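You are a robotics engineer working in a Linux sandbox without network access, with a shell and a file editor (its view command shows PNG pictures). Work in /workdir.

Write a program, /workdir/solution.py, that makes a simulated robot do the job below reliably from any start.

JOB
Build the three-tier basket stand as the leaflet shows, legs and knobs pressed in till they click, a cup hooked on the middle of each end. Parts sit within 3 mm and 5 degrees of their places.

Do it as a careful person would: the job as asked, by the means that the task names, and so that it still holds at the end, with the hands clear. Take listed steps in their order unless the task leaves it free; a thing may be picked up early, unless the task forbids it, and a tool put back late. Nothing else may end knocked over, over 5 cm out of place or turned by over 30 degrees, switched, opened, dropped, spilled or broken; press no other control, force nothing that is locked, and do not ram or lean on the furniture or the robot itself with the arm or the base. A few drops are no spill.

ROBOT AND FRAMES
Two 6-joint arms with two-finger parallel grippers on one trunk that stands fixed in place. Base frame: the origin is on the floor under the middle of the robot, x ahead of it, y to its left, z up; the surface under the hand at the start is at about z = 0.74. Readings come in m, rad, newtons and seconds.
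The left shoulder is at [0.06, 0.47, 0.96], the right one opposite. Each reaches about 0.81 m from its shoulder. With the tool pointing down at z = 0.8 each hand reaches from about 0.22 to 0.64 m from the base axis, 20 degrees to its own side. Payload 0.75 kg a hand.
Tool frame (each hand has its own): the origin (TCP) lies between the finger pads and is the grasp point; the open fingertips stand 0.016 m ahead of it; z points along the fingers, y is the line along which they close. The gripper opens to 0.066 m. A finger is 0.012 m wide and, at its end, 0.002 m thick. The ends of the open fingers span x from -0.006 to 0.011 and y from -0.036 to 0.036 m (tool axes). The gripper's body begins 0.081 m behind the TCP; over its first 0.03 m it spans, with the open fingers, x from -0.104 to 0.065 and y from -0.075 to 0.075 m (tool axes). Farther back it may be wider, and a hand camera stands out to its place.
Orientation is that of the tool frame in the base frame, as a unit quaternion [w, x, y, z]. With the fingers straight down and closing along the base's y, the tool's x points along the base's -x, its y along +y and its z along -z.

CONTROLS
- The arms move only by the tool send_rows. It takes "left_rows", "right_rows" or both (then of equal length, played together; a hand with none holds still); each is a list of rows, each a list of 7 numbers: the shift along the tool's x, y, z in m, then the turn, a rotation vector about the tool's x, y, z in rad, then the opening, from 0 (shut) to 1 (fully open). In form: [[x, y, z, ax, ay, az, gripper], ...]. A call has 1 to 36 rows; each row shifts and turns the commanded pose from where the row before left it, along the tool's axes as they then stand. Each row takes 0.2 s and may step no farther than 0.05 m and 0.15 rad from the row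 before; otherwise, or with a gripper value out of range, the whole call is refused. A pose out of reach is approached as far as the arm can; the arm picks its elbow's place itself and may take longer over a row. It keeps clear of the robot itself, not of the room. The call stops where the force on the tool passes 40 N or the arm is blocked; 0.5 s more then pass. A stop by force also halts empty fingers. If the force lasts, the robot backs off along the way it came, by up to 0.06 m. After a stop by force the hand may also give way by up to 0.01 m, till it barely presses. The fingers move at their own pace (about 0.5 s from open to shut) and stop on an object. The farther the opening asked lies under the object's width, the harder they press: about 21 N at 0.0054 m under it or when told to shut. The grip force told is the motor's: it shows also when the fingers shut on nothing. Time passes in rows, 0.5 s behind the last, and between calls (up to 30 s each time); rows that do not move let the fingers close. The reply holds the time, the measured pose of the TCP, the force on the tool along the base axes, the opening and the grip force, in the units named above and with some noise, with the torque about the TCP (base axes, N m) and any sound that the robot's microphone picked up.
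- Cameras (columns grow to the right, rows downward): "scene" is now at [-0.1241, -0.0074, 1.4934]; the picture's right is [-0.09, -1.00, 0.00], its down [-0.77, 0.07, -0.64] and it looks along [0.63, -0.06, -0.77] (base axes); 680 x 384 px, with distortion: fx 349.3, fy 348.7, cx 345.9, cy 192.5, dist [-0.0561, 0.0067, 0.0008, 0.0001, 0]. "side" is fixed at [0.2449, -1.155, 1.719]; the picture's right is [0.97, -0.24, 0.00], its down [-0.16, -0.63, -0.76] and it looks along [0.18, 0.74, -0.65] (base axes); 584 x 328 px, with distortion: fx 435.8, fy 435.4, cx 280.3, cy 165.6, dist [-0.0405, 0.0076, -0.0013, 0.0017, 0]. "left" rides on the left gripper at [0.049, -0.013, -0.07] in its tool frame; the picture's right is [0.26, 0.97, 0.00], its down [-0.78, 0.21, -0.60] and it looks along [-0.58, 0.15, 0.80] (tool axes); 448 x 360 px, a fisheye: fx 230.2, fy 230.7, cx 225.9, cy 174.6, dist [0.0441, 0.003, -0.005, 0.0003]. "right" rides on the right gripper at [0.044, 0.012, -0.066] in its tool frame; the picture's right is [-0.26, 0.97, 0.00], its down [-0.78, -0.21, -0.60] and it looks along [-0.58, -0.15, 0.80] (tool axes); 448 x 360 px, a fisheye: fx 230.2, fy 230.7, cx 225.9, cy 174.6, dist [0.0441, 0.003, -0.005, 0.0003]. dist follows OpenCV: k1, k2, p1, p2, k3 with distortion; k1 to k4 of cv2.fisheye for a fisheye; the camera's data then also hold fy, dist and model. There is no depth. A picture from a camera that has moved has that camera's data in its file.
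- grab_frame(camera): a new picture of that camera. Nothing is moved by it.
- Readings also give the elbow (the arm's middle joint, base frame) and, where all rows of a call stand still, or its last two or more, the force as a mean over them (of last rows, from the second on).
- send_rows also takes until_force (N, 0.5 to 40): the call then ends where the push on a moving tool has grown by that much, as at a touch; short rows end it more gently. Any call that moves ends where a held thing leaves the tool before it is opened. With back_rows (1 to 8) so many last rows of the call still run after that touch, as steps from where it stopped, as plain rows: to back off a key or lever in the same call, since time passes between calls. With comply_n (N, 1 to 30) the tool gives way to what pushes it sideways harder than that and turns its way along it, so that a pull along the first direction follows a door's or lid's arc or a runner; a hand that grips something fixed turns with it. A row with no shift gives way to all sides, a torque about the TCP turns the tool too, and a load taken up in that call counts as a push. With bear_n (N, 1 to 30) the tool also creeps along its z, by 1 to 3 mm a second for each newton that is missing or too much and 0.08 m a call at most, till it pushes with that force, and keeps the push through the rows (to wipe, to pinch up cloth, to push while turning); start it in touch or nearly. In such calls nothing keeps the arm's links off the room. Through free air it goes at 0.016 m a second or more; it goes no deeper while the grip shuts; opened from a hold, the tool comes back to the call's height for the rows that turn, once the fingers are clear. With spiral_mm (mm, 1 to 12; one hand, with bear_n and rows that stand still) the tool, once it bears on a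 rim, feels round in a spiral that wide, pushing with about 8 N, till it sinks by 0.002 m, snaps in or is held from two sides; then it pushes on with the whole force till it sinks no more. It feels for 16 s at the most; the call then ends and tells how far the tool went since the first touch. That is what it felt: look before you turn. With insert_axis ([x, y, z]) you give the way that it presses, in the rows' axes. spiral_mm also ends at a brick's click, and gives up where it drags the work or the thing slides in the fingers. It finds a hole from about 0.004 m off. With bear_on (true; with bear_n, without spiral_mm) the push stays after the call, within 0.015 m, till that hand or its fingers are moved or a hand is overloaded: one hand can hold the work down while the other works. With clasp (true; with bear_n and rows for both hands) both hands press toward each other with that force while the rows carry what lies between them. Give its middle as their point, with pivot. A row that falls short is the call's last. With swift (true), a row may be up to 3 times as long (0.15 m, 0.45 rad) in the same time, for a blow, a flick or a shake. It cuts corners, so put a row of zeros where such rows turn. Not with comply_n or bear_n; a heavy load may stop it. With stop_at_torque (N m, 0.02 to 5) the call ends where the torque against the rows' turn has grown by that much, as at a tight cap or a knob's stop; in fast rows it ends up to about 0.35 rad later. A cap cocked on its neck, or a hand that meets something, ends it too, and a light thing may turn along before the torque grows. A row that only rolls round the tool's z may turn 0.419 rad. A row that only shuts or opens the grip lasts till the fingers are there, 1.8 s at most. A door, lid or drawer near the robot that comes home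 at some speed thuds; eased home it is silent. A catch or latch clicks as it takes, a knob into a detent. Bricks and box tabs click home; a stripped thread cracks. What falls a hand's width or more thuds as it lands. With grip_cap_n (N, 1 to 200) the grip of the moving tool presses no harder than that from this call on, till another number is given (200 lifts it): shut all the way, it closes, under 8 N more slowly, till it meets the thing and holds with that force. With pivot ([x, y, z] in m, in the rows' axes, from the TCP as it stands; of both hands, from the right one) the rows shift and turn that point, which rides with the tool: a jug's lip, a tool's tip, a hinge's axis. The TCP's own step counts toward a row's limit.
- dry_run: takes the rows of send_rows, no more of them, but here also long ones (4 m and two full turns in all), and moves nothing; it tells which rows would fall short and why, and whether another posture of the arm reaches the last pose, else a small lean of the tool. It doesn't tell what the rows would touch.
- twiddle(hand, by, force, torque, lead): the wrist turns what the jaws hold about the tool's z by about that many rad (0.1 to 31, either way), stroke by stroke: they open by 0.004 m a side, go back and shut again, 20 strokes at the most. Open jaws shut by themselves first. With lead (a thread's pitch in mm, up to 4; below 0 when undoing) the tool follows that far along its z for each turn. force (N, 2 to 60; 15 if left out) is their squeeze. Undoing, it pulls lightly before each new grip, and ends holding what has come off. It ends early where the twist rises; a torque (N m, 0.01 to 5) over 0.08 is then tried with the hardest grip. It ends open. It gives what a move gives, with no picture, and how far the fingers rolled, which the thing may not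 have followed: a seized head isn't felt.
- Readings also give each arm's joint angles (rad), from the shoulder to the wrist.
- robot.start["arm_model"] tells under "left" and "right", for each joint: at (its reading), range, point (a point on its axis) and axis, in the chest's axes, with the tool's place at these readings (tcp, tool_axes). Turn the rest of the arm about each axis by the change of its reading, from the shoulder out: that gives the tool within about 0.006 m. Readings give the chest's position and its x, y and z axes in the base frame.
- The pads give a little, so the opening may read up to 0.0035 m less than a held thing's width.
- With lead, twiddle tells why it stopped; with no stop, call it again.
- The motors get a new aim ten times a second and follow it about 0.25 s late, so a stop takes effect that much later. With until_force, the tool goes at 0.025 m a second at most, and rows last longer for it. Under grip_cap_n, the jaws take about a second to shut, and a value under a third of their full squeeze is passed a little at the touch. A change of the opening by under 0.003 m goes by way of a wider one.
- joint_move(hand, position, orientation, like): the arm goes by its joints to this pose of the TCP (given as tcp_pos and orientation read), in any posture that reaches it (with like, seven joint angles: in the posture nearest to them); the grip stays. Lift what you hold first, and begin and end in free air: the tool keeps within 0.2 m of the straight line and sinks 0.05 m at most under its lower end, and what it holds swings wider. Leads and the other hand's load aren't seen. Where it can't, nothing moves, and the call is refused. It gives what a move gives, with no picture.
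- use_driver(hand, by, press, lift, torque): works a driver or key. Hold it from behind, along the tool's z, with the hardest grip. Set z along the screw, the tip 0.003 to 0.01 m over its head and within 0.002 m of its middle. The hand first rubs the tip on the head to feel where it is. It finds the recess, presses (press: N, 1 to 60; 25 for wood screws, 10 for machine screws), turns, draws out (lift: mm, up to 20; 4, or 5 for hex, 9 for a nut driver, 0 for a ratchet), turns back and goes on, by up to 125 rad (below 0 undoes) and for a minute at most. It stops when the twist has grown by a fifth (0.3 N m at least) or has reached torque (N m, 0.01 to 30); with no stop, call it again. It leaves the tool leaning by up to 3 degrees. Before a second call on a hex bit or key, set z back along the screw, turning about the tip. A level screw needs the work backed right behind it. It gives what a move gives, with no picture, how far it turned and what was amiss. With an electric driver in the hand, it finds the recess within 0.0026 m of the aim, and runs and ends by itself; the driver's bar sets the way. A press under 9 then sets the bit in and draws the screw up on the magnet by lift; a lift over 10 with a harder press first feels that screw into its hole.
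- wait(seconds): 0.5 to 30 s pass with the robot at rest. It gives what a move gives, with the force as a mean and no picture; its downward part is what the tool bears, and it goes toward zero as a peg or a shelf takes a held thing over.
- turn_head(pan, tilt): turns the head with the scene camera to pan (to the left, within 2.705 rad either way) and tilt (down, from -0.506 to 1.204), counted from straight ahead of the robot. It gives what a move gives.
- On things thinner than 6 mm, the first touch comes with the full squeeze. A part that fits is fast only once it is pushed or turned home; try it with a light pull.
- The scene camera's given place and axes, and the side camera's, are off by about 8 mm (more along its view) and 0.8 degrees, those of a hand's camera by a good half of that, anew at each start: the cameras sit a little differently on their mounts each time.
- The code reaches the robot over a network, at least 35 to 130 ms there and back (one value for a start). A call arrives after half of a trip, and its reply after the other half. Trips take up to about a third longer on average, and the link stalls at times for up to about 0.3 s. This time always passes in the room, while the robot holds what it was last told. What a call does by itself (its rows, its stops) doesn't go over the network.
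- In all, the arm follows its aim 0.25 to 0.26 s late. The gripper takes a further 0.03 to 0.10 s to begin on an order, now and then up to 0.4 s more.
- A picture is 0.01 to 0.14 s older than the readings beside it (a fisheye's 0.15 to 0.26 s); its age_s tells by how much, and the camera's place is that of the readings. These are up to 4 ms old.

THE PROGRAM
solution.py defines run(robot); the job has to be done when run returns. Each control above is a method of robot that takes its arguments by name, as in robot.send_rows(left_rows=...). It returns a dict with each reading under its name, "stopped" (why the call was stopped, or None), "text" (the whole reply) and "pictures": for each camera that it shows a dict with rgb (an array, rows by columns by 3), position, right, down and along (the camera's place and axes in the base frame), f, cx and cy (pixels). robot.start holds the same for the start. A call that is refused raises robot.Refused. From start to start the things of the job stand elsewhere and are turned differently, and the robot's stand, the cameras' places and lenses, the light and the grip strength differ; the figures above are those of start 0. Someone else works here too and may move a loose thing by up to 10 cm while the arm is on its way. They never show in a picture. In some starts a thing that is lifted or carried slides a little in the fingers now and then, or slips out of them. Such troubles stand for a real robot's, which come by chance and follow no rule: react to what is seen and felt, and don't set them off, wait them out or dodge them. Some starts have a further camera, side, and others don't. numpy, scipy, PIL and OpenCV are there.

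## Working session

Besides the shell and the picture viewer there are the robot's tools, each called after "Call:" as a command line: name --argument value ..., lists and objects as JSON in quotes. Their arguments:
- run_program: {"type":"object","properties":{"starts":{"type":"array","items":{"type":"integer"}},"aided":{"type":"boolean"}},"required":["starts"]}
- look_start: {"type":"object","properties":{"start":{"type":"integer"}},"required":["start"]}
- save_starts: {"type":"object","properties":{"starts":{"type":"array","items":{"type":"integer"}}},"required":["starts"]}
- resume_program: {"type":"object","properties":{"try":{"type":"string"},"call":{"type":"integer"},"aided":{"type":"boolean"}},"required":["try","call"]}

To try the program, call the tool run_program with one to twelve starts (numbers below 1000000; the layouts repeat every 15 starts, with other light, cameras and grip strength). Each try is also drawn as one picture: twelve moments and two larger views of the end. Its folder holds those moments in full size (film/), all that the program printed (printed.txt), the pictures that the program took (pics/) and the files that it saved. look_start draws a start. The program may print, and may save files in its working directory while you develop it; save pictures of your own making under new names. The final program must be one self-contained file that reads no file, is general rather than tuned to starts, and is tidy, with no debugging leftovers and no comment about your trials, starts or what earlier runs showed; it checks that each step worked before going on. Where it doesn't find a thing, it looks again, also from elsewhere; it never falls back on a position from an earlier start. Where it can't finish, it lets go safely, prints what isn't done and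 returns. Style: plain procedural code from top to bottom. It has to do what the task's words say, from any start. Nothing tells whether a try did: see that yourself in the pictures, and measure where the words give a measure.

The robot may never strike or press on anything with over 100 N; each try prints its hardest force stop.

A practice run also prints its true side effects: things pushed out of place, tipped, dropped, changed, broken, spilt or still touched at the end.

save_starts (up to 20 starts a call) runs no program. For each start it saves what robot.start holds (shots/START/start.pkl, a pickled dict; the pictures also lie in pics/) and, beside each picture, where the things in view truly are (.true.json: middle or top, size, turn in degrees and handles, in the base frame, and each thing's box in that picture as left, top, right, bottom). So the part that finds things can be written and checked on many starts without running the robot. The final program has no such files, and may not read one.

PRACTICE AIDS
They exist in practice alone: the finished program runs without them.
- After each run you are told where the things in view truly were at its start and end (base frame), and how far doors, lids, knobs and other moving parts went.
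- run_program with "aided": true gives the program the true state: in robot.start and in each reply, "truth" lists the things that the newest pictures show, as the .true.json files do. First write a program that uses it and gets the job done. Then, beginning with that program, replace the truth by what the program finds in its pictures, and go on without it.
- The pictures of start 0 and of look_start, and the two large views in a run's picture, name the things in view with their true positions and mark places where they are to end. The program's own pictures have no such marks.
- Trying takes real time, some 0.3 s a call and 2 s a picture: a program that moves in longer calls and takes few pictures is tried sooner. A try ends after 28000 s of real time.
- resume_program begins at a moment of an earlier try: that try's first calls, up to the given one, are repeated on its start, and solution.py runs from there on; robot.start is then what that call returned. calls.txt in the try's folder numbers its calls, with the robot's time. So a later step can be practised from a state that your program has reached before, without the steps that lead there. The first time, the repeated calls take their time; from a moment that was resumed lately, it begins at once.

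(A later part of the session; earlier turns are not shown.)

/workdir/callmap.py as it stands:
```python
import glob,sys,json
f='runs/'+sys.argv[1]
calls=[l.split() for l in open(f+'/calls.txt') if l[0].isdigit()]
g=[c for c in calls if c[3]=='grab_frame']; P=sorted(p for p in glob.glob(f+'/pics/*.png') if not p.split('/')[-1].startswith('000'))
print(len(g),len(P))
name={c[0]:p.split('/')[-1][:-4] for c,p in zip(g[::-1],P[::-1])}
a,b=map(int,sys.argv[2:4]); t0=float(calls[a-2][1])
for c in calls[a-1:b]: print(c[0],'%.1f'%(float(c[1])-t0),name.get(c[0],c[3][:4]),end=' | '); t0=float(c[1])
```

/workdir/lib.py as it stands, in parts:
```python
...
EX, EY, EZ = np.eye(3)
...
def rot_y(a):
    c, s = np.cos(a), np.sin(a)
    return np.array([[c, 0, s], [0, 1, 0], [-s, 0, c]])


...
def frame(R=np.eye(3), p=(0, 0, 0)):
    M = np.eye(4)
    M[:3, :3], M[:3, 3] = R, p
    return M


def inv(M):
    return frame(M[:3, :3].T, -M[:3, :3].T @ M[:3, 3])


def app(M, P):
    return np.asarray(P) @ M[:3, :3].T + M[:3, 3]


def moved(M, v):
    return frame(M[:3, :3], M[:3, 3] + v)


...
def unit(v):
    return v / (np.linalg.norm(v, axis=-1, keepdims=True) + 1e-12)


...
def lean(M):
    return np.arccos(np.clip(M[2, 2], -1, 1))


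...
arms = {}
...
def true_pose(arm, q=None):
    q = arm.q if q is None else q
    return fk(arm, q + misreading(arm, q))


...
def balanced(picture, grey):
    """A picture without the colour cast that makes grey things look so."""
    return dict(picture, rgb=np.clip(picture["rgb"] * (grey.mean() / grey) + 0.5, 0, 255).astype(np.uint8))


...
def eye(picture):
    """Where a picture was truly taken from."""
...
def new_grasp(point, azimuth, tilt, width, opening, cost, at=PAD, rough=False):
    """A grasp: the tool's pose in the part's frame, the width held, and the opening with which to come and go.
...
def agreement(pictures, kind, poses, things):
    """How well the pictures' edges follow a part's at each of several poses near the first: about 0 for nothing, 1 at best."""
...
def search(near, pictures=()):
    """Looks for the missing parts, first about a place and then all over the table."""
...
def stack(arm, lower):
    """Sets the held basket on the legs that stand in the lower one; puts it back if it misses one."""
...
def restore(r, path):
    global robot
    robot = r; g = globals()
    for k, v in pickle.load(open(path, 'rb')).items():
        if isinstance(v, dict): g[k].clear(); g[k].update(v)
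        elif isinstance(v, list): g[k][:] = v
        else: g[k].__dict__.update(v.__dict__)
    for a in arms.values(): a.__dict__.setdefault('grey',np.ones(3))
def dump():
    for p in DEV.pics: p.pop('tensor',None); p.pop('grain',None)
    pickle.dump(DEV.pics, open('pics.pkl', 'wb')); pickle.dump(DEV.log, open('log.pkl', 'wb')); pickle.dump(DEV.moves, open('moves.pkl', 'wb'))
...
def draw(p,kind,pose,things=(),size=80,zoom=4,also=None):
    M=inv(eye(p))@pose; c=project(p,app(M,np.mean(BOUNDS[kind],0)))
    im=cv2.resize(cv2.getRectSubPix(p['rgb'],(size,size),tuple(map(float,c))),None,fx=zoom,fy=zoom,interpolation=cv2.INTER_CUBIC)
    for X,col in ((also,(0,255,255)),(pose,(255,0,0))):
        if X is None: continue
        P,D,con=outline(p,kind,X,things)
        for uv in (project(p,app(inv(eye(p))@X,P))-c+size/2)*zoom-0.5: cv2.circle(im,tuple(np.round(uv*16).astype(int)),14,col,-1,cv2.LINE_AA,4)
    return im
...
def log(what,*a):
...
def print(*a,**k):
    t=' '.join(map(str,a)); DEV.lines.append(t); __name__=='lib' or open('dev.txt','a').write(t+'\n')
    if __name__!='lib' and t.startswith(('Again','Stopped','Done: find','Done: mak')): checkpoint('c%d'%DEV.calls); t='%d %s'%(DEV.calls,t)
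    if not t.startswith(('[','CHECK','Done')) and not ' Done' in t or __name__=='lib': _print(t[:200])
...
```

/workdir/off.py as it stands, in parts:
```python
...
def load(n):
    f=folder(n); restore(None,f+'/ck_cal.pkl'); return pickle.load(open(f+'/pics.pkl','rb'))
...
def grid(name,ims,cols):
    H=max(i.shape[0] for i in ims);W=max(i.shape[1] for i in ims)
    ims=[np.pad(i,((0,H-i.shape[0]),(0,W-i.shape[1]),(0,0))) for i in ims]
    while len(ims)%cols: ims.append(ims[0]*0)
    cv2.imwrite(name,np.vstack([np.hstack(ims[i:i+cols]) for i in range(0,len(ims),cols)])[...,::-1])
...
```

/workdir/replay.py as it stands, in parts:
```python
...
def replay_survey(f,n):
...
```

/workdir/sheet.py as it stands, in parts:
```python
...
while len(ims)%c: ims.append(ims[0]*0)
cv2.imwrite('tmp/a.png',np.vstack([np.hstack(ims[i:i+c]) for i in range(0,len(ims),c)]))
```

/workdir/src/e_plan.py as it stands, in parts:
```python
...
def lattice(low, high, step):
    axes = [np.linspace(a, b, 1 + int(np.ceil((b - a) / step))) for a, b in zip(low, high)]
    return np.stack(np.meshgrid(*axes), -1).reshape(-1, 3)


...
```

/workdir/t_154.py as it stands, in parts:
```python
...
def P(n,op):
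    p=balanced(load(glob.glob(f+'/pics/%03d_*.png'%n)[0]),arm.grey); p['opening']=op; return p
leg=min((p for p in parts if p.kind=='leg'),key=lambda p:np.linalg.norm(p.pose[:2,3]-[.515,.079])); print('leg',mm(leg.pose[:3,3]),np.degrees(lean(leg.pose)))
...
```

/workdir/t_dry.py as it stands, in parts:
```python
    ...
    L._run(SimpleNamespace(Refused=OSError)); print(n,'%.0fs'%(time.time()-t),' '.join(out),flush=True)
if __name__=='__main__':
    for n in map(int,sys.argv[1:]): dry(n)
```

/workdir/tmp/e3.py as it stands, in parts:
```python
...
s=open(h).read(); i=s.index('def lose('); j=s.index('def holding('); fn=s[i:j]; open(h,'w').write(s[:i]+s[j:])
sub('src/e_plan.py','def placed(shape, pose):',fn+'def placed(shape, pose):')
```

```bash
cd /workdir && grep -l "'load'" *.py; cat off.py; cat t_bad.py | head -40; sed -n 396,482p solution.py
```

```text
devhooks.py
lib.py
t_reloc.py
t_stir.py
import lib,pickle,glob,json
from lib import *
del print
def folder(n): return sorted(glob.glob(f'/workdir/runs/02[234]_start{n}'))[0]
def load(n):
    f=folder(n); restore(None,f+'/ck_cal.pkl'); return pickle.load(open(f+'/pics.pkl','rb'))
def alltruth(pics):
    T={}
    for p in pics:
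        for t in p['truth'] or []: T[(t['name'],tuple(t['centre']))]=t
    return list(T.values())
def grid(name,ims,cols):
    H=max(i.shape[0] for i in ims);W=max(i.shape[1] for i in ims)
    ims=[np.pad(i,((0,H-i.shape[0]),(0,W-i.shape[1]),(0,0))) for i in ims]
    while len(ims)%cols: ims.append(ims[0]*0)
    cv2.imwrite(name,np.vstack([np.hstack(ims[i:i+cols]) for i in range(0,len(ims),cols)])[...,::-1])
def best_views(pics,kind,pose,things,count=6):
    c=app(pose,np.mean(BOUNDS[kind],0))
    return sorted([p for p in pics if in_sight(p,c[None],things)[0]],key=lambda p:np.linalg.norm(eye(p)[:3,3]-c))[:count]
def aligned_truth(pics):
    T=alltruth(pics); a=np.array([b.pose[:2,3] for c,b in baskets.items() if c!='pink']); b=np.array([[t for t in T if c in t['name']][0]['centre'][:2] for c in baskets if c!='pink'])
    W=frame(rot_z(heading(a[1]-a[0])-heading(b[1]-b[0]))); W[:2,3]=a.mean(0)-app(W,np.r_[b.mean(0),0])[:2]; W[2,3]=baskets['pink'].pose[2,3]-0.749
    out=[]
    for t in T:
        k=[k for k in SHAPES if k in t['name']]
        if k: out.append((k[0],app(W,t['centre']),t))
    return out
def surveys():
    out=[folder(n) for n in range(15)]
    for f in sorted(glob.glob('/workdir/runs/03[24-9]_start*')+glob.glob('/workdir/runs/0[4-9]?_start*')):
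        if os.path.exists(f+'/pics.pkl') and os.path.exists(f+'/dev.txt') and open(f+'/dev.txt').read(400).count('found leg'): out.append(f)
    return out
def load_survey(f):
    import re
    if os.path.exists(f+'/ck_cal.pkl'): restore(None,f+'/ck_cal.pkl'); pics=pickle.load(open(f+'/pics.pkl','rb'))
    else:
        t=open(f+'/dev.txt').read(); c=int(re.search(r'\[(\d+)\] found leg',t).group(1)); restore(None,f+'/ck_%s.pkl'%re.search(r'CHECKPOINT (\S+)',t).group(1))
        pics=[p for p in pickle.load(open(f+'/pics.pkl','rb')) if p['call']<=c]
    parts[:]=[]; [setattr(a,"grey",np.ones(3)) for a in arms.values()]
    for c,b in baskets.items(): parts.append(b)
    scenery.clear(); bench.mat=np.ones(MAP.shape[:2],bool); baskets['pink'].fitted=True
    for a in arms.values(): a.grey=mat_colour([p for p in pics if p["hand"]==a.name])
    return [balanced(p,arms[p["hand"]].grey) for p in pics]
from t_dry import *
kind=sys.argv[1]
for s,pose,i in pickle.load(open('tmp/bad_%s%s.pkl'%(kind,sys.argv[2]),'rb')):
    restore(None,'runs/032_start%d/ck_%s.pkl'%(s,{'knob':'basket3','cup':'knob4','leg':'basket2'}[kind])); out.clear()
    for a in arms.values(): a.held=None; a.q=readings(a,frame(pointing(a.side*0.3,0),[0.33,-a.side*0.45,1.05]))
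    part=parts[i]; old=part.pose; part.pose=pose; b=baskets['yellow' if kind=='leg' else 'green']; t=time.time()
    goal=min([hanger(b,e) for e in(-1,1)] if kind=='cup' else [seat(b,c) for c in range(4)],key=lambda g:apart(g,old))
    try: fetch(part,goal); e='ok'
    except (GiveUp,Setback) as x: e=x
    print(s,mm(middle(kind,pose)).round(),e,' '.join(out),'%.0fs'%(time.time()-t),flush=True)
# ---------------------------------------------------------------- pictures

def project(lens, P):
    x, y, z = np.moveaxis(np.asarray(P, float), -1, 0)
    k = lens["dist"]
    if lens["model"] == "fisheye":
        r = np.hypot(x, y) + 1e-12
        t = np.arctan2(r, z)
        t2 = t * t
        s = t * (1 + t2 * (k[0] + t2 * (k[1] + t2 * (k[2] + t2 * k[3])))) / r
        u, v = x * s, y * s
    else:
        a, b = x / z, y / z
        r2 = a * a + b * b
        s = 1 + r2 * (k[0] + r2 * (k[1] + r2 * k[4]))
        u = a * s + 2 * k[2] * a * b + k[3] * (r2 + 2 * a * a)
        v = b * s + k[2] * (r2 + 2 * b * b) + 2 * k[3] * a * b
    return np.stack([lens["f"] * u + lens["cx"], lens["fy"] * v + lens["cy"]], -1)


def pixels(image, uv):
    """The image's values at fractional pixels."""
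    flat = np.asarray(uv, np.float32).reshape(-1, 2)
    grid = np.pad(flat, ((0, -len(flat) % 256), (0, 0))).reshape(-1, 256, 2)
    out = cv2.remap(image, grid, None, cv2.INTER_LINEAR, borderMode=cv2.BORDER_REPLICATE)
    return out.reshape((-1,) + image.shape[2:])[:len(flat)].reshape(np.shape(uv)[:-1] + image.shape[2:])


def in_picture(picture, P, margin=6):
    uv = project(picture, P)
    height, width = picture["rgb"].shape[:2]
    return (P[..., 2] > 0.01) & np.all((uv > margin) & (uv < [width - margin, height - margin]), -1)


def paint(picture, colour):
    """How strongly each pixel has a basket's colour."""
    r, g, b = np.moveaxis(picture["rgb"].astype(np.float32), 2, 0)
    return np.maximum(0, {"pink": np.minimum(r - g, 2.6 * (b - g) + 12), "yellow": np.minimum(r, g) - 1.55 * b,
                          "green": g - np.maximum(r, b)}[colour])


def grab(camera):
    return listen(robot.grab_frame(camera=camera))["pictures"][camera]


def balanced(picture, grey):
    """A picture without the colour cast that makes grey things look so."""
    return dict(picture, rgb=np.clip(picture["rgb"] * (grey.mean() / grey) + 0.5, 0, 255).astype(np.uint8))


def snap(arm):
    """A picture of the hand's camera, with the joint readings that belong to it."""
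    picture = balanced(grab(arm.name), arm.grey)
    picture.update(hand=arm.name, q=ik(arm, camera_frame(picture) @ inv(arm.stated_mount)), opening=arm.opening)
    return picture


def eye(picture):
    """Where a picture was truly taken from."""
    if "eye" in picture:
        return picture["eye"]
    if "hand" not in picture:
        return camera_frame(picture)
    arm = arms[picture["hand"]]
    return true_pose(arm, picture["q"]) @ arm.mount


def edge_normals(lens, M, P, D):
    """Pixels of edge points P that run along D, and the normals of the edges there."""
    uv = project(lens, app(M, P))
    along = unit(project(lens, app(M, P + D * 1e-4)) - uv)
    return uv, np.stack([-along[..., 1], along[..., 0]], -1)


def parabola_top(a, b, c):
    return np.clip(0.5 * (a - c) / (a - 2 * b + c - 1e-9), -1, 1)


def steepest(image, uv, n, reach):
    """How far along n the image rises most, and by how much."""
    s = np.arange(-reach - 1.5, reach + 1.6, 0.5)
    A = pixels(image, uv[:, None] + s[:, None] * n[:, None])
    rise = (A[:, 4:] - A[:, :-4] + A[:, 3:-1] - A[:, 1:-3]) / 3
    m, i = np.arange(len(uv)), rise[:, 1:-1].argmax(1) + 1
    return s[2:-2][i] + 0.5 * parabola_top(rise[m, i - 1], rise[m, i], rise[m, i + 1]), rise[m, i]
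```

```bash
cd /workdir && cat > t_hand_data.py <<'E'
from off import *
import re
out=[]
for f in sorted(glob.glob('runs/0*_start*')):
    if not (os.path.exists(f+'/log.pkl') and os.path.exists(f+'/dev.txt')): continue
    t=open(f+'/dev.txt').read(); ck=re.findall(r'CHECKPOINT (\S+)',t)
    lines={int(m.group(1)):m.group(0) for m in re.finditer(r'\[(\d+)\] load leg.*',t)}
    ck=[c for c in ck if os.path.exists(f+'/ck_%s.pkl'%c)]
    if not ck or not lines: continue
    try: logs=pickle.load(open(f+'/log.pkl','rb')); restore(None,f+'/ck_%s.pkl'%ck[-1])
    except Exception as e: print(f,e); continue
    for e in logs:
        if e['what']!='load' or e['kind']!='leg' or e['call'] not in lines: continue
        m=re.search(r'true (\[.*\]) tilt (\d+)/(\d+)',lines[e['call']]); p=e['pic']; a=arms[p['hand']]
        pic={k:v for k,v in p.items() if k not in('truth',)}; pic['rgb']=cv2.imencode('.png',p['rgb'])[1]
        out.append(dict(run=f[5:],call=e['call'],pic=pic,old=e['old'],pose=e['pose'],score=e['score'],tilt=int(m.group(2)) if m else None,tool=true_pose(a,p['q']),mount=a.mount,eye=eye(p)))
print(len(out),sum(o['tilt'] is not None for o in out)); 
import collections; print(collections.Counter(o['run'][:3] for o in out))
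pickle.dump(out,open('tmp/hand.pkl','wb'))
E
python3 t_hand_data.py; ls -la tmp/hand.pkl
```

```text
1463 842
Counter({'053': 195, '050': 193, '055': 192, '056': 185, '032': 178, '040': 170, '034': 160, '029': 79, '052': 64, '025': 41, '030': 2, '041': 2, '043': 2})
-rw-r--r-- 1 agent agent 351848222 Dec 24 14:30 tmp/hand.pkl
```

```bash
cd /workdir && cat > t_hand.py <<'E'
from off import *
import lib as L
restore(None,glob.glob('runs/055_start96/ck_knob3.pkl')[0])
D=pickle.load(open('tmp/hand.pkl','rb'))
def setup(o):
    p=dict(o['pic']); p['rgb']=cv2.imdecode(p['rgb'],1); p['eye']=o['eye']; arms[p['hand']].mount=o['mount']; return p
if __name__=='__main__':
    S=[o for o in D if o['tilt'] is not None and 4<=o['tilt']<85 and lean(o['old'])<0.3]
    ims=[]
    for o in S:
        p=setup(o); im=draw(p,'leg',o['old'],size=250,zoom=1); im=cv2.resize(im,(330,330)); cv2.putText(im,'%s %d t%d'%(o['run'][:3]+o['run'][9:],o['call'],o['tilt']),(5,15),0,0.55,(255,255,0),2); ims.append(im)
    print(len(ims)); grid('tmp/a.png',ims,5)
E
python3 t_hand.py
```

```text
16
```

View /workdir/tmp/a.png

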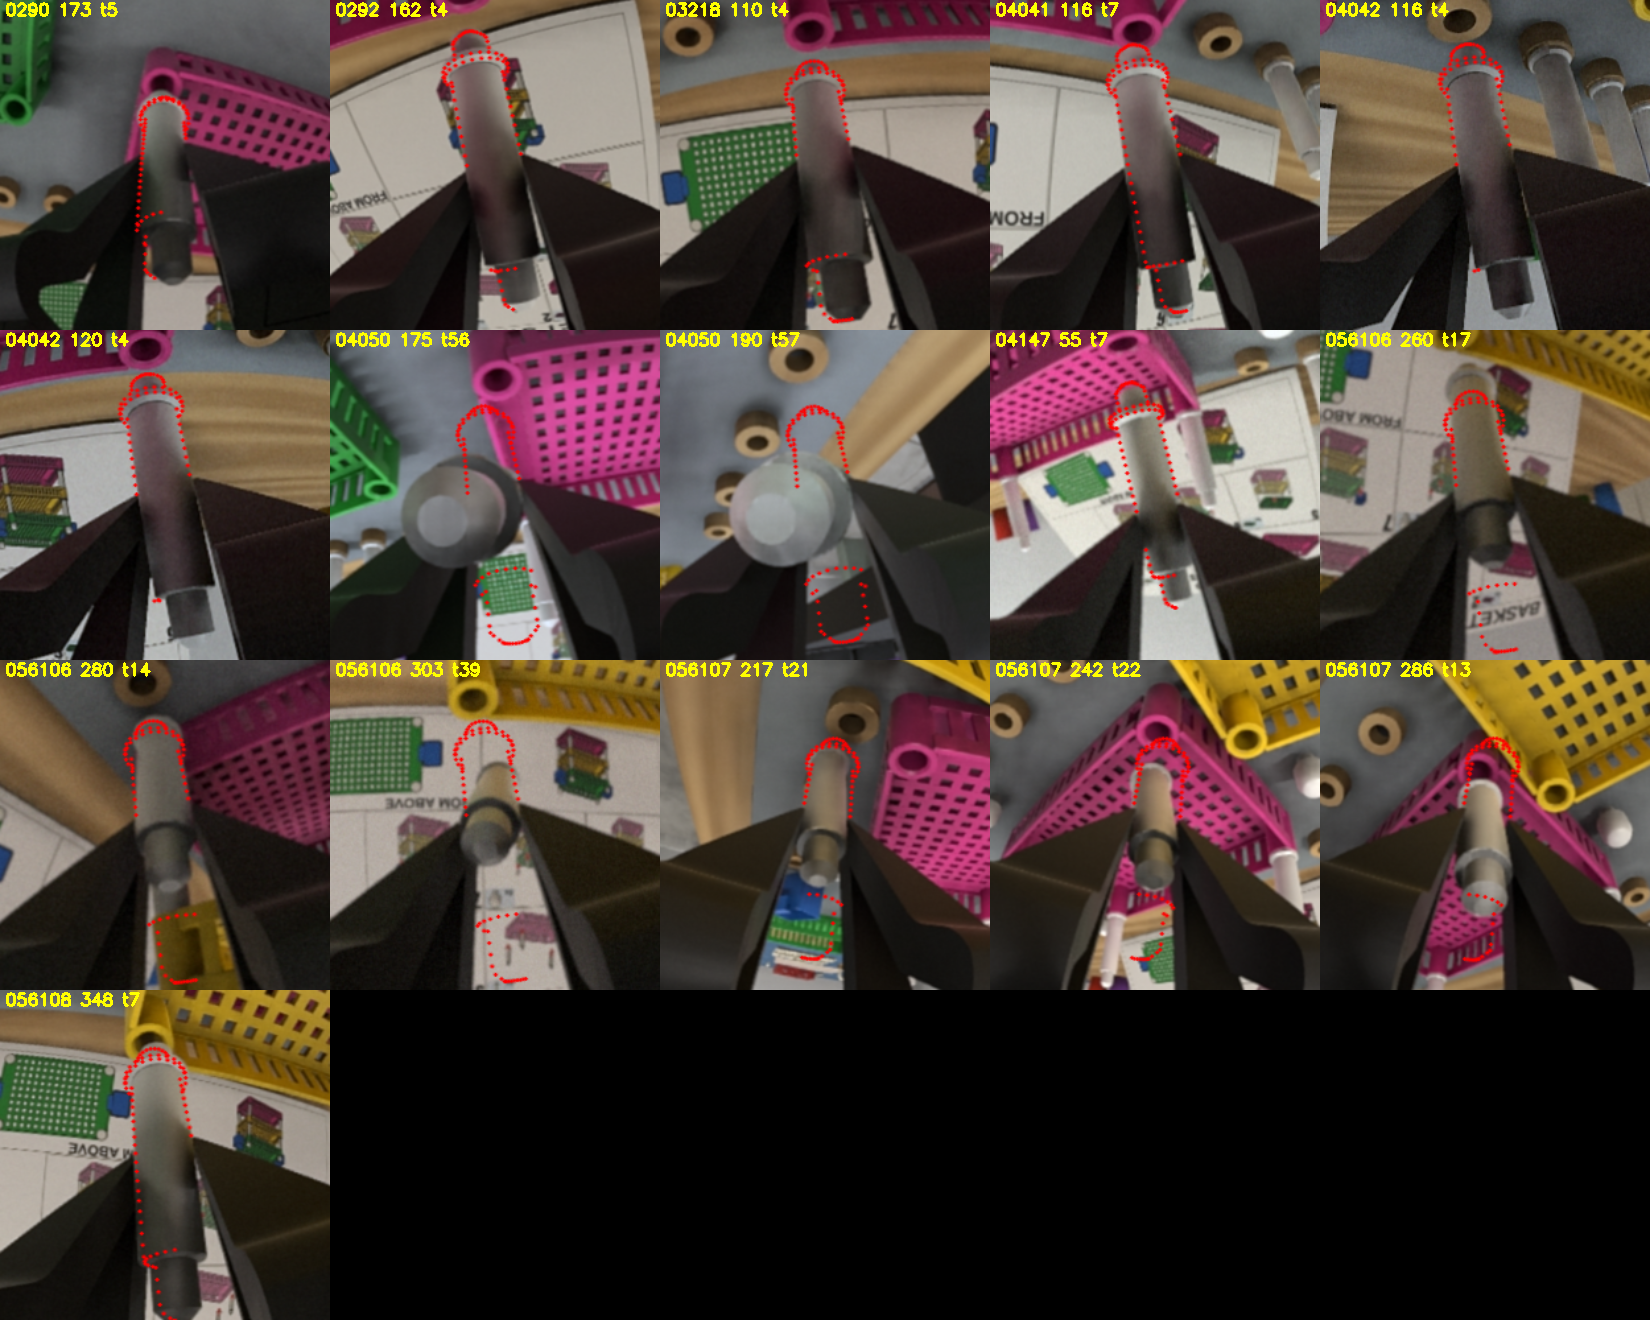

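```bash
cd /workdir && sed -n 96,132p src/e_plan.py; cat > t_hand2.py <<'E'
from t_hand import *
import time
S=[o for o in D if o['tilt'] is not None and o['tilt']<=2 and lean(o['old'])<0.05 and o['run'][:3]>='040'][::4]
print(len(S))
def profile(o,extra,turns,lo=-0.012):
    p=setup(o); p['opening']=p['opening']+extra; tool=o['tool']
    outward = unit(np.cross(EZ, tool[:3, 1]))
    axes = frame(np.c_[-outward, tool[:3, 1], np.cross(tool[:3, 1], outward)], app(o['old'],0.052*EZ))
    steps = lattice([-0.001, -0.0015, lo], [0.001, 0.0015, 0.004], 0.0005) * [2, 1, 1]
    oddness = np.linalg.norm(steps * [16, 8, 8], axis=1)
    st, oddness = steps[oddness.argsort()], np.sort(oddness); steps=st@ axes[:3, :3].T
    out=[]
    for turn in turns:
        turned = axes @ frame(rot_y(turn)) @ inv(axes) @ o['old']
        m=agreement([p],'leg',[moved(turned,s) for s in steps],[])-oddness; out.append(m.max())
    return np.array(out)
if __name__=='__main__':
  turns=np.arange(-4,5)*0.06
  for extra in (0,0.004,0.008,0.014):
    t=time.time(); R=np.array([profile(o,extra,turns) for o in S])
    print(extra,'argmax',np.bincount(R.argmax(1),minlength=9),'mean',(100*(R-R[:,4:5]).mean(0)).round(),'gain of wrong: p90 %.3f max %.3f'%tuple(np.percentile(np.delete(R,[3,4,5],1).max(1)-R[:,4],[90,100])),'score %.2f'%R[:,4].mean(),'%.0fs'%(time.time()-t),flush=True)
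E
python3 t_hand2.py
```

```text
def box(low, high):
    """The six planes of a box; a point's height over the highest is its distance."""
    return np.c_[np.vstack([np.eye(3), -np.eye(3)]), np.r_[np.negative(high), low]]


def box_corners(low, high):
    return np.array(list(itertools.product(*zip(low, high))), float)


def finger(opening, s):
    planes = np.array([[1, 0, 0.2, -0.0122], [-1, 0, 0.35, -0.0067], [0, s, 0.42, -0.0082 - opening / 2],
                       [0, -s, 0, opening / 2], [0, 0, 1, -0.015], [0, 0, -1, -0.081]])
    return planes / np.linalg.norm(planes[:, :3], axis=1, keepdims=True)


HAND_BOXES = [([-0.104, -0.075, -0.125], [0.065, 0.075, -0.081]), ([0.03, -0.025, -0.081], [0.06, 0.025, -0.06]),
              ([-0.045, -0.045, -0.24], [0.045, 0.045, -0.125])]
HAND_PLANES = [box(*b) for b in HAND_BOXES]
HAND_CORNERS = np.vstack([box_corners(*b) for b in HAND_BOXES])
BODY_MARGIN = 0.004
CUP_BOXES = [([*-CUP_HALF, 0], [*CUP_HALF, CUP_HEIGHT]), ([0, -0.014, 0.03], [HOOK_REACH, 0.014, CUP_HEIGHT])]


def clearance(M, opening, room, load=None):
    """How far the hand at a true pose stays from the room; load is a held part and its pose in the tool."""
    P = app(inv(M), room[:, :3])
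    near = np.abs(P + [0, 0, 0.06]).max(1) - room[:, 3] < (0.21 if load is None or load[0].kind != "basket" else 0.33)
    P, radius = np.c_[P[near], np.ones(near.sum())], room[near, 3]
    shapes = [finger(opening, 1), finger(opening, -1)] + [p + [0, 0, 0, -BODY_MARGIN] for p in HAND_PLANES]
    corners = [HAND_CORNERS, box_corners([-0.002, -opening / 2, 0.015], [0.01, opening / 2, 0.015])]
    if load is not None:
        shapes += [box(*bounds) @ inv(load[1]) for bounds in (CUP_BOXES if load[0].kind == "cup" else [BOUNDS[load[0].kind]])]
        corners.append(app(load[1], box_corners(*BOUNDS[load[0].kind])))
    corners = app(M, np.vstack(corners))
    heights = corners[:, 2] - np.where(corners[:, 0] < DECK_FRONT, DECK_TOP, ground(corners))
    return ((np.array(shapes) @ P.T).max(1) - radius).min(initial=heights.min())

99
0 argmax [ 0  0  0  9 79  8  1  2  0] mean [-24. -19. -14.  -7.   0.  -6. -17. -27. -31.] gain of wrong: p90 -0.046 max 0.143 score 0.64 10s
0.004 argmax [ 0  0  1  7 84  4  1  2  0] mean [-26. -21. -14.  -6.   0.  -7. -19. -28. -31.] gain of wrong: p90 -0.043 max 0.112 score 0.64 12s
0.008 argmax [ 0  0  1  7 83  5  1  1  1] mean [-26. -21. -14.  -6.   0.  -7. -20. -28. -32.] gain of wrong: p90 -0.032 max 0.124 score 0.65 14s
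0.014 argmax [ 0  0  2  8 83  3  1  1  1] mean [-26. -21. -14.  -6.   0.  -7. -20. -28. -32.] gain of wrong: p90 -0.032 max 0.097 score 0.65 13s
```

```bash
cd /workdir && cat runs/058_start114/printed.txt; for r in runs/0{51,58,61,64,67}_start*; do grep -H "leg" $r/printed.txt | grep -v Done | sed 's/printed.txt//' | cut -c1-130; done; python3 - <<'E'
import glob
for f in sorted(glob.glob('/workdir/runs/0[56][1487]_start*')):
    if f.split('/')[-1][:3] not in('058','061','064','067'): continue
    c=[l.split() for l in open(f+'/calls.txt') if l[0].isdigit()]
E
python3 callmap.py 058_start114 60 330 | tr '|' '\n' | awk '{printf "%s %s %s |",$1,$2,$3}' | cut -c1-6000
```

```text
Done: finding the parts.
Done: making room.
Again, since the leg has slipped out.
Stopped, since no hand can bring the leg to its place. Not done: the lower legs, the yellow basket, the upper legs, the green basket, the knobs, the first cup, the second cup.
runs/051_start64/:Again, since the green basket missed a leg.
runs/051_start64/:Again, since the green basket missed a leg.
runs/051_start64/:Again, since the green basket missed a leg.
runs/051_start64/:Again, since the green basket missed a leg.
runs/051_start64/:Again, since the green basket missed a leg.
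runs/051_start64/:Again, since the green basket missed a leg.
runs/051_start67/:Again, since the leg missed its hole.
runs/051_start67/:Again, since the green basket missed a leg.
runs/051_start67/:Again, since the green basket missed a leg.
runs/051_start67/:Again, since the green basket missed a leg.
runs/051_start67/:Again, since the green basket missed a leg.
runs/051_start71/:Again, since the green basket missed a leg.
runs/058_start114/:Again, since the leg has slipped out.
runs/058_start114/:Stopped, since no hand can bring the leg to its place. Not done: the lower legs, the yellow basket, the upper l
runs/061_start124/:Again, since the left hand can't bring the leg there.
runs/061_start127/:Again, since the green basket missed a leg.
runs/064_start137/:Again, since the leg missed its hole.
runs/064_start140/:Again, since the green basket missed a leg.
runs/064_start141/:Again, since the yellow basket missed a leg.
runs/064_start144/:Again, since the leg missed its hole.
runs/064_start144/:Stopped, since a leg isn't to be found. Not done: the upper legs, the green basket, the knobs, the first cup, t
runs/064_start146/:Again, since the leg missed its hole.
runs/067_start154/:Again, since the leg has slipped out.
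runs/067_start155/:Again, since the leg missed its hole.
runs/067_start157/:Again, since the green basket missed a leg.
62 62  |60 0.1 073_right |61 2.8 send |62 0.1 075_right |63 5.7 send |64 0.2 078_right |65 6.1 send |66 0.1 081_right |67 4.0 send |68 0.1 083_right |69 5.0 send |70 0.1 086_right |71 3.4 send |72 31.4 send |73 3.7 send |74 0.1 091_right |75 2.0 send |76 1.0 send |77 1.2 send |78 1.1 send |79 1.2 send |80 1.2 send |81 1.4 send |82 2.4 send |83 0.0 101_right |84 4.2 send |85 0.1 104_right |86 2.6 send |87 0.1 106_right |88 2.1 send |89 1.0 send |90 1.2 send |91 1.2 send |92 1.0 send |93 0.9 send |94 1.2 send |95 2.0 send |96 2.0 send |97 1.3 send |98 2.2 send |99 3.4 send |100 0.0 121_right |101 1.4 send |102 1.0 send |103 1.2 send |104 1.2 send |105 1.2 send |106 1.9 send |107 1.4 send |108 2.6 send |109 0.1 131_right |110 3.6 send |111 0.0 133_right |112 3.3 send |113 0.0 136_right |114 2.7 send |115 1.6 send |116 3.2 send |117 0.1 140_right |118 2.7 send |119 0.1 142_right |120 3.7 send |121 0.0 145_right |122 3.7 send |123 0.1 147_right |124 18.0 send |125 0.1 150_right |126 3.3 send |127 0.0 152_right |128 5.6 send |129 0.0 154_right |130 7.2 send |131 0.1 157_right |132 6.7 send |133 0.1 159_right |134 2.7 send |135 0.0 161_right |136 2.7 send |137 0.1 163_right |138 3.7 send |139 0.1 166_right |140 2.9 send |141 0.1 168_right |142 2.6 send |143 0.1 170_right |144 3.5 send |145 0.0 172_right |146 2.7 send |147 0.0 174_right |148 2.7 send |149 0.1 176_right |150 3.0 send |151 0.1 179_right |152 3.3 send |153 0.0 181_right |154 3.3 send |155 0.1 183_right |156 2.3 send |157 0.1 185_right |158 26.5 send |159 0.1 188_right |160 4.4 send |161 0.0 190_right |162 5.6 send |   |
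```

```bash
cd /workdir && cat > t_154b.py <<'E'
from replay import *
f='runs/067_start154'; load=replay_survey(f,154); arm=arms['left']; out=[]
for n in (266,270,326,330):
    p=balanced(load(glob.glob(f+'/pics/%03d_*.png'%n)[0]),arm.grey); p['opening']=.0141; tool=true_pose(arm,p['q'])
    pic=dict(p); pic['rgb']=cv2.imencode('.png',p['rgb'])[1]
    out.append(dict(run='067_start154',call=n,pic=pic,old=tool@inv(new_grasp(0.052*EZ,0,0.8,.016,.034,0).pose),tilt=8 if n<300 else 0,tool=tool,mount=arm.mount,eye=eye(p)))
pickle.dump(out,open('tmp/hand154.pkl','wb'))
E
python3 t_154b.py >/dev/null; cat > t_hand3.py <<'E'
from t_hand2 import *
X=pickle.load(open('tmp/hand154.pkl','rb'))+[o for o in D if o['tilt'] is not None and 4<=o['tilt']<10 and lean(o['old'])<0.3]
turns=np.arange(-4,5)*0.06
for o in X:
    print(o['run'],o['call'],o['tilt'],'old lean %.0f'%np.degrees(lean(o['old'])),(100*profile(o,0,turns)).round().astype(int),(100*profile(o,0.006,turns)).round().astype(int))
A=[o for o in D if o['tilt'] is not None and o['tilt']<=3 and lean(o['old'])<0.05 and o['run'][:3]>='032']
R=np.array([profile(o,0.006,turns) for o in A]); pickle.dump(R,open('tmp/R.pkl','wb'))
g=np.delete(R,[3,4,5],1).max(1)-R[:,4]
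print(len(A),'zero score pct',np.percentile(R[:,4],[0,1,5,25,50]).round(2))
for k in np.argsort(-g)[:30]: print(A[k]['run'],A[k]['call'],A[k]['tilt'],(100*R[k]).round().astype(int))
ims=[]
for k in np.argsort(-g)[:15]:
    o=A[k]; p=setup(o); p['opening']+=.006; im=draw(p,'leg',o['old'],size=250,zoom=1); im=cv2.resize(im,(330,330)); cv2.putText(im,'%s %d t%d'%(o['run'][:3]+o['run'][9:],o['call'],o['tilt']),(5,15),0,0.55,(255,255,0),2); ims.append(im)
grid('tmp/a.png',ims,5)
E
python3 t_hand3.py
```

```text
99
067_start154 266 8 old lean 0 [44 48 50 47 45 43 40 38 33] [52 54 54 51 47 47 46 42 39]
067_start154 270 8 old lean 0 [46 49 50 45 44 43 41 34 27] [53 58 58 50 45 46 44 39 31]
067_start154 326 0 old lean 1 [38 44 48 56 64 62 54 44 39] [45 49 56 62 69 65 53 46 39]
067_start154 330 0 old lean 0 [42 43 47 53 57 57 49 40 29] [46 51 57 60 65 62 52 44 36]
029_start0 173 5 old lean 0 [30 41 47 54 64 67 67 58 42] [30 38 42 46 58 65 67 56 48]
029_start2 162 4 old lean 1 [37 41 48 55 61 52 43 36 32] [44 48 53 59 62 56 45 40 33]
032_start18 110 4 old lean 5 [42 44 43 46 51 55 50 41 25] [38 40 46 47 57 62 52 47 40]
040_start41 116 7 old lean 8 [49 50 50 51 46 45 36 31 23] [51 52 53 52 46 46 37 33 25]
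040_start42 116 4 old lean 1 [44 43 45 49 54 51 51 44 30] [33 37 41 46 56 51 50 38 31]
040_start42 120 4 old lean 0 [46 49 51 61 62 60 58 43 33] [38 39 50 57 64 58 53 38 30]
041_start47 55 7 old lean 0 [52 62 60 56 51 43 39 33 29] [49 56 54 48 41 34 32 28 27]
056_start108 348 7 old lean 5 [43 53 57 54 39 41 36 31 28] [45 51 57 52 42 38 35 29 28]
733 zero score pct [0.2 0.4 0.5 0.6 0.7]
056_start106 238 1 [24 23 24 25 23 28 30 35 37]
040_start50 155 1 [27 26 27 24 26 33 37 39 39]
040_start39 114 2 [50 51 57 55 44 47 44 39 31]
040_start42 156 1 [15 19 25 26 41 51 53 48 48]
056_start104 352 0 [31 33 32 35 39 49 51 49 51]
056_start107 197 2 [24 25 23 26 26 30 37 36 37]
032_start24 139 2 [48 51 53 50 43 43 40 34 27]
034_start31 89 2 [45 51 57 55 47 48 45 30 26]
056_start103 83 1 [44 44 52 53 43 40 31 21 22]
034_start30 291 2 [47 57 59 59 50 44 35 27 23]
056_start104 313 2 [43 53 56 57 47 45 38 32 30]
056_start108 344 3 [41 48 50 51 42 44 40 31 25]
040_start41 112 2 [48 51 51 49 43 38 32 26 25]
040_start39 110 2 [45 50 55 54 47 44 43 33 27]
040_start48 327 2 [46 53 60 55 52 39 32 27 23]
040_start45 267 1 [52 56 64 61 56 47 36 28 23]
056_start103 87 2 [40 46 59 57 51 42 37 26 26]
056_start107 469 1 [21 21 22 24 21 19 25 28 28]
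056_start101 150 3 [37 39 42 47 52 62 59 52 44]
032_start15 350 1 [42 44 53 53 47 42 38 26 24]
034_start31 85 2 [42 46 57 51 51 47 38 26 23]
032_start18 138 2 [39 42 45 48 53 59 58 45 36]
052_start68 265 2 [33 35 39 42 49 56 54 47 39]
052_start68 109 2 [33 40 42 44 54 62 60 51 40]
056_start104 309 2 [50 52 56 54 50 46 41 39 32]
056_start101 146 3 [37 36 43 47 52 57 56 46 34]
034_start34 246 2 [54 59 59 60 55 46 41 36 35]
056_start107 173 2 [24 23 21 29 31 39 35 33 34]
032_start24 143 2 [47 50 56 56 53 42 39 30 20]
034_start33 373 2 [37 43 47 54 61 70 65 56 45]
```

View /workdir/tmp/a.png

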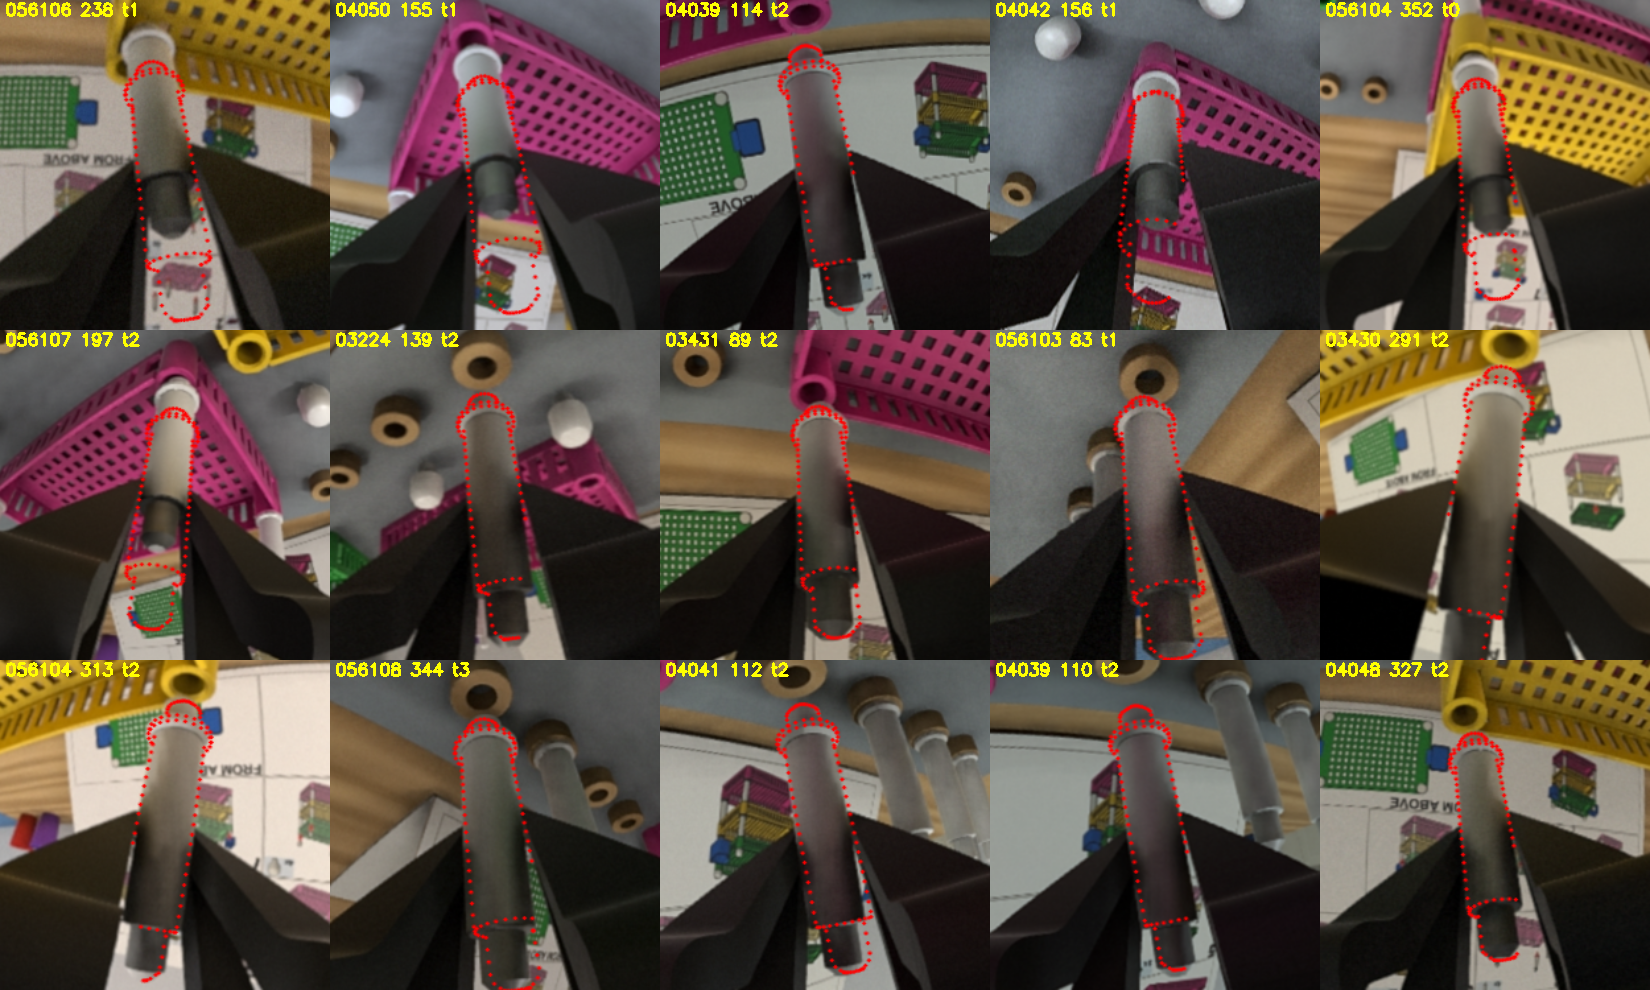

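```bash
cd /workdir && cat > t_hand4.py <<'E'
from t_hand import *
import multiprocessing as mp
TURNS=np.arange(-6,7)*0.04; XS=np.arange(-5,6)*0.001; YS=np.arange(-3,4)*0.0005; ZS=np.arange(-12,9)*0.0005
A=[o for o in D if o['tilt'] is not None and o['tilt']<=9 and lean(o['old'])<0.3 and o['run'][:3]>='032']+pickle.load(open('tmp/hand154.pkl','rb'))
def tensor(k):
    o=A[k]; p=setup(o); p['opening']+=0.006; tool=o['tool']
    outward = unit(np.cross(EZ, tool[:3, 1]))
    axes = frame(np.c_[-outward, tool[:3, 1], np.cross(tool[:3, 1], outward)], app(o['old'],0.052*EZ))
    st=np.stack(np.meshgrid(XS,YS,ZS,indexing='ij'),-1).reshape(-1,3); T=[]; leans=[]
    for turn in TURNS:
        turned = axes @ frame(rot_y(turn)) @ inv(axes) @ o['old']
        P=np.tile(turned,(len(st)+1,1,1)); P[1:,:3,3]+=st@axes[:3,:3].T
        T.append((agreement([p],'leg',P,[])[1:].reshape(len(XS),len(YS),len(ZS))-8*np.abs(YS)[None,:,None]*0.5).max(1)); leans.append(lean(turned))
    return dict(run=o['run'],call=o['call'],tilt=o['tilt'],T=np.array(T,np.float32),leans=np.degrees(leans))
if __name__=='__main__':
    with mp.Pool(2) as P: R=P.map(tensor,range(len(A)),8)
    pickle.dump(R,open('tmp/T.pkl','wb')); print(len(R))
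E
time OMP_NUM_THREADS=1 OPENBLAS_NUM_THREADS=1 python3 t_hand4.py
```

```text
744
real	1m9.635s
user	1m58.043s
sys	0m17.464s
```

```bash
cd /workdir && cat > t_hand5.py <<'E'
import pickle,numpy as np
R=pickle.load(open('tmp/T.pkl','rb'))
TURNS=np.arange(-6,7)*0.04; XS=np.arange(-5,6)*0.001; ZS=np.arange(-12,9)*0.0005
skip={('056_start106',238),('040_start50',155),('040_start42',156),('056_start104',352),('056_start107',197),('056_start107',469),('056_start107',173)}
R=[r for r in R if (r['run'],r['call']) not in skip]
T=np.array([r['T'] for r in R]); tilt=np.array([r['tilt'] for r in R]); leans=np.array([r['leans'] for r in R])
def ev(name,xmax,wx,wz,pen,use=None):
    odd=np.hypot(wx*XS[:,None],wz*ZS[None])+9*(np.abs(XS)>xmax+1e-6)[:,None]
    M=(T-odd).reshape(len(T),len(TURNS),-1).max(2)-pen(TURNS)
    k=M.argmax(1); e=np.abs(leans[np.arange(len(T)),k]-tilt); pos=np.flatnonzero(tilt>=5)
    print('%-34s'%name,'mean %.2f'%e.mean(),'>2.5: %d >3.5: %d >4.5: %d'%((e>2.5).sum(),(e>3.5).sum(),(e>4.5).sum()),'pos',[(int(tilt[i]),int(round(leans[i,k[i]]))) for i in pos])
old=lambda t:0.11*(np.abs(t)>1e-6)+9*(np.abs(np.round(t/0.04))%2==1)
ev('old',0.002,16,8,old)
for xmax,wx in((0.002,16),(0.004,16),(0.004,8),(0.005,25)):
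    for c,s in((0.11,0),(0.06,0),(0.03,0.3),(0,0.4),(0,0.6),(0,0.8),(0.02,0.5)):
        ev('x%.3f wx%d c%.2f s%.1f'%(xmax,wx,c,s),xmax,wx,8,lambda t:c*(np.abs(t)>1e-6)+s*np.abs(t))
E
python3 t_hand5.py
```

```text
old                                mean 0.53 >2.5: 6 >3.5: 2 >4.5: 1 pos [(7, 8), (7, 9), (7, 5), (8, 0), (8, 9)]
x0.002 wx16 c0.11 s0.0             mean 0.54 >2.5: 7 >3.5: 3 >4.5: 2 pos [(7, 8), (7, 9), (7, 2), (8, 0), (8, 9)]
x0.002 wx16 c0.06 s0.0             mean 0.61 >2.5: 23 >3.5: 14 >4.5: 10 pos [(7, 4), (7, 9), (7, 2), (8, 5), (8, 9)]
x0.002 wx16 c0.03 s0.3             mean 0.58 >2.5: 17 >3.5: 8 >4.5: 5 pos [(7, 4), (7, 9), (7, 2), (8, 5), (8, 7)]
x0.002 wx16 c0.00 s0.4             mean 0.64 >2.5: 21 >3.5: 9 >4.5: 5 pos [(7, 4), (7, 9), (7, 2), (8, 5), (8, 7)]
x0.002 wx16 c0.00 s0.6             mean 0.57 >2.5: 13 >3.5: 4 >4.5: 1 pos [(7, 4), (7, 9), (7, 2), (8, 5), (8, 7)]
x0.002 wx16 c0.00 s0.8             mean 0.53 >2.5: 8 >3.5: 2 >4.5: 1 pos [(7, 4), (7, 9), (7, 2), (8, 5), (8, 7)]
x0.002 wx16 c0.02 s0.5             mean 0.54 >2.5: 12 >3.5: 3 >4.5: 1 pos [(7, 4), (7, 9), (7, 2), (8, 5), (8, 7)]
x0.004 wx16 c0.11 s0.0             mean 0.54 >2.5: 7 >3.5: 3 >4.5: 2 pos [(7, 8), (7, 9), (7, 2), (8, 0), (8, 9)]
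x0.004 wx16 c0.06 s0.0             mean 0.60 >2.5: 22 >3.5: 14 >4.5: 10 pos [(7, 4), (7, 9), (7, 2), (8, 5), (8, 9)]
x0.004 wx16 c0.03 s0.3             mean 0.56 >2.5: 15 >3.5: 6 >4.5: 4 pos [(7, 4), (7, 9), (7, 2), (8, 5), (8, 7)]
x0.004 wx16 c0.00 s0.4             mean 0.63 >2.5: 20 >3.5: 8 >4.5: 4 pos [(7, 4), (7, 9), (7, 2), (8, 5), (8, 7)]
x0.004 wx16 c0.00 s0.6             mean 0.56 >2.5: 10 >3.5: 2 >4.5: 1 pos [(7, 4), (7, 9), (7, 2), (8, 5), (8, 7)]
x0.004 wx16 c0.00 s0.8             mean 0.53 >2.5: 8 >3.5: 2 >4.5: 1 pos [(7, 4), (7, 9), (7, 2), (8, 5), (8, 7)]
x0.004 wx16 c0.02 s0.5             mean 0.54 >2.5: 11 >3.5: 3 >4.5: 1 pos [(7, 4), (7, 9), (7, 2), (8, 5), (8, 7)]
x0.004 wx8 c0.11 s0.0              mean 0.55 >2.5: 10 >3.5: 6 >4.5: 5 pos [(7, 8), (7, 9), (7, 2), (8, 0), (8, 9)]
x0.004 wx8 c0.06 s0.0              mean 0.60 >2.5: 22 >3.5: 16 >4.5: 12 pos [(7, 4), (7, 9), (7, 2), (8, 5), (8, 9)]
x0.004 wx8 c0.03 s0.3              mean 0.56 >2.5: 13 >3.5: 9 >4.5: 7 pos [(7, 4), (7, 9), (7, 2), (8, 5), (8, 7)]
x0.004 wx8 c0.00 s0.4              mean 0.62 >2.5: 15 >3.5: 8 >4.5: 6 pos [(7, 4), (7, 9), (7, 2), (8, 5), (8, 7)]
x0.004 wx8 c0.00 s0.6              mean 0.57 >2.5: 9 >3.5: 3 >4.5: 2 pos [(7, 4), (7, 9), (7, 2), (8, 5), (8, 7)]
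x0.004 wx8 c0.00 s0.8              mean 0.54 >2.5: 8 >3.5: 3 >4.5: 2 pos [(7, 4), (7, 0), (7, 2), (8, 5), (8, 7)]
x0.004 wx8 c0.02 s0.5              mean 0.53 >2.5: 8 >3.5: 3 >4.5: 2 pos [(7, 4), (7, 9), (7, 2), (8, 5), (8, 7)]
x0.005 wx25 c0.11 s0.0             mean 0.54 >2.5: 9 >3.5: 3 >4.5: 2 pos [(7, 8), (7, 9), (7, 2), (8, 0), (8, 9)]
x0.005 wx25 c0.06 s0.0             mean 0.60 >2.5: 21 >3.5: 11 >4.5: 7 pos [(7, 4), (7, 9), (7, 2), (8, 5), (8, 9)]
x0.005 wx25 c0.03 s0.3             mean 0.58 >2.5: 16 >3.5: 8 >4.5: 4 pos [(7, 4), (7, 9), (7, 2), (8, 5), (8, 7)]
x0.005 wx25 c0.00 s0.4             mean 0.63 >2.5: 20 >3.5: 9 >4.5: 4 pos [(7, 4), (7, 9), (7, 2), (8, 5), (8, 7)]
x0.005 wx25 c0.00 s0.6             mean 0.58 >2.5: 14 >3.5: 4 >4.5: 1 pos [(7, 4), (7, 9), (7, 2), (8, 5), (8, 7)]
x0.005 wx25 c0.00 s0.8             mean 0.55 >2.5: 10 >3.5: 3 >4.5: 1 pos [(7, 4), (7, 9), (7, 0), (8, 5), (8, 7)]
x0.005 wx25 c0.02 s0.5             mean 0.56 >2.5: 13 >3.5: 5 >4.5: 2 pos [(7, 4), (7, 9), (7, 2), (8, 5), (8, 7)]
```

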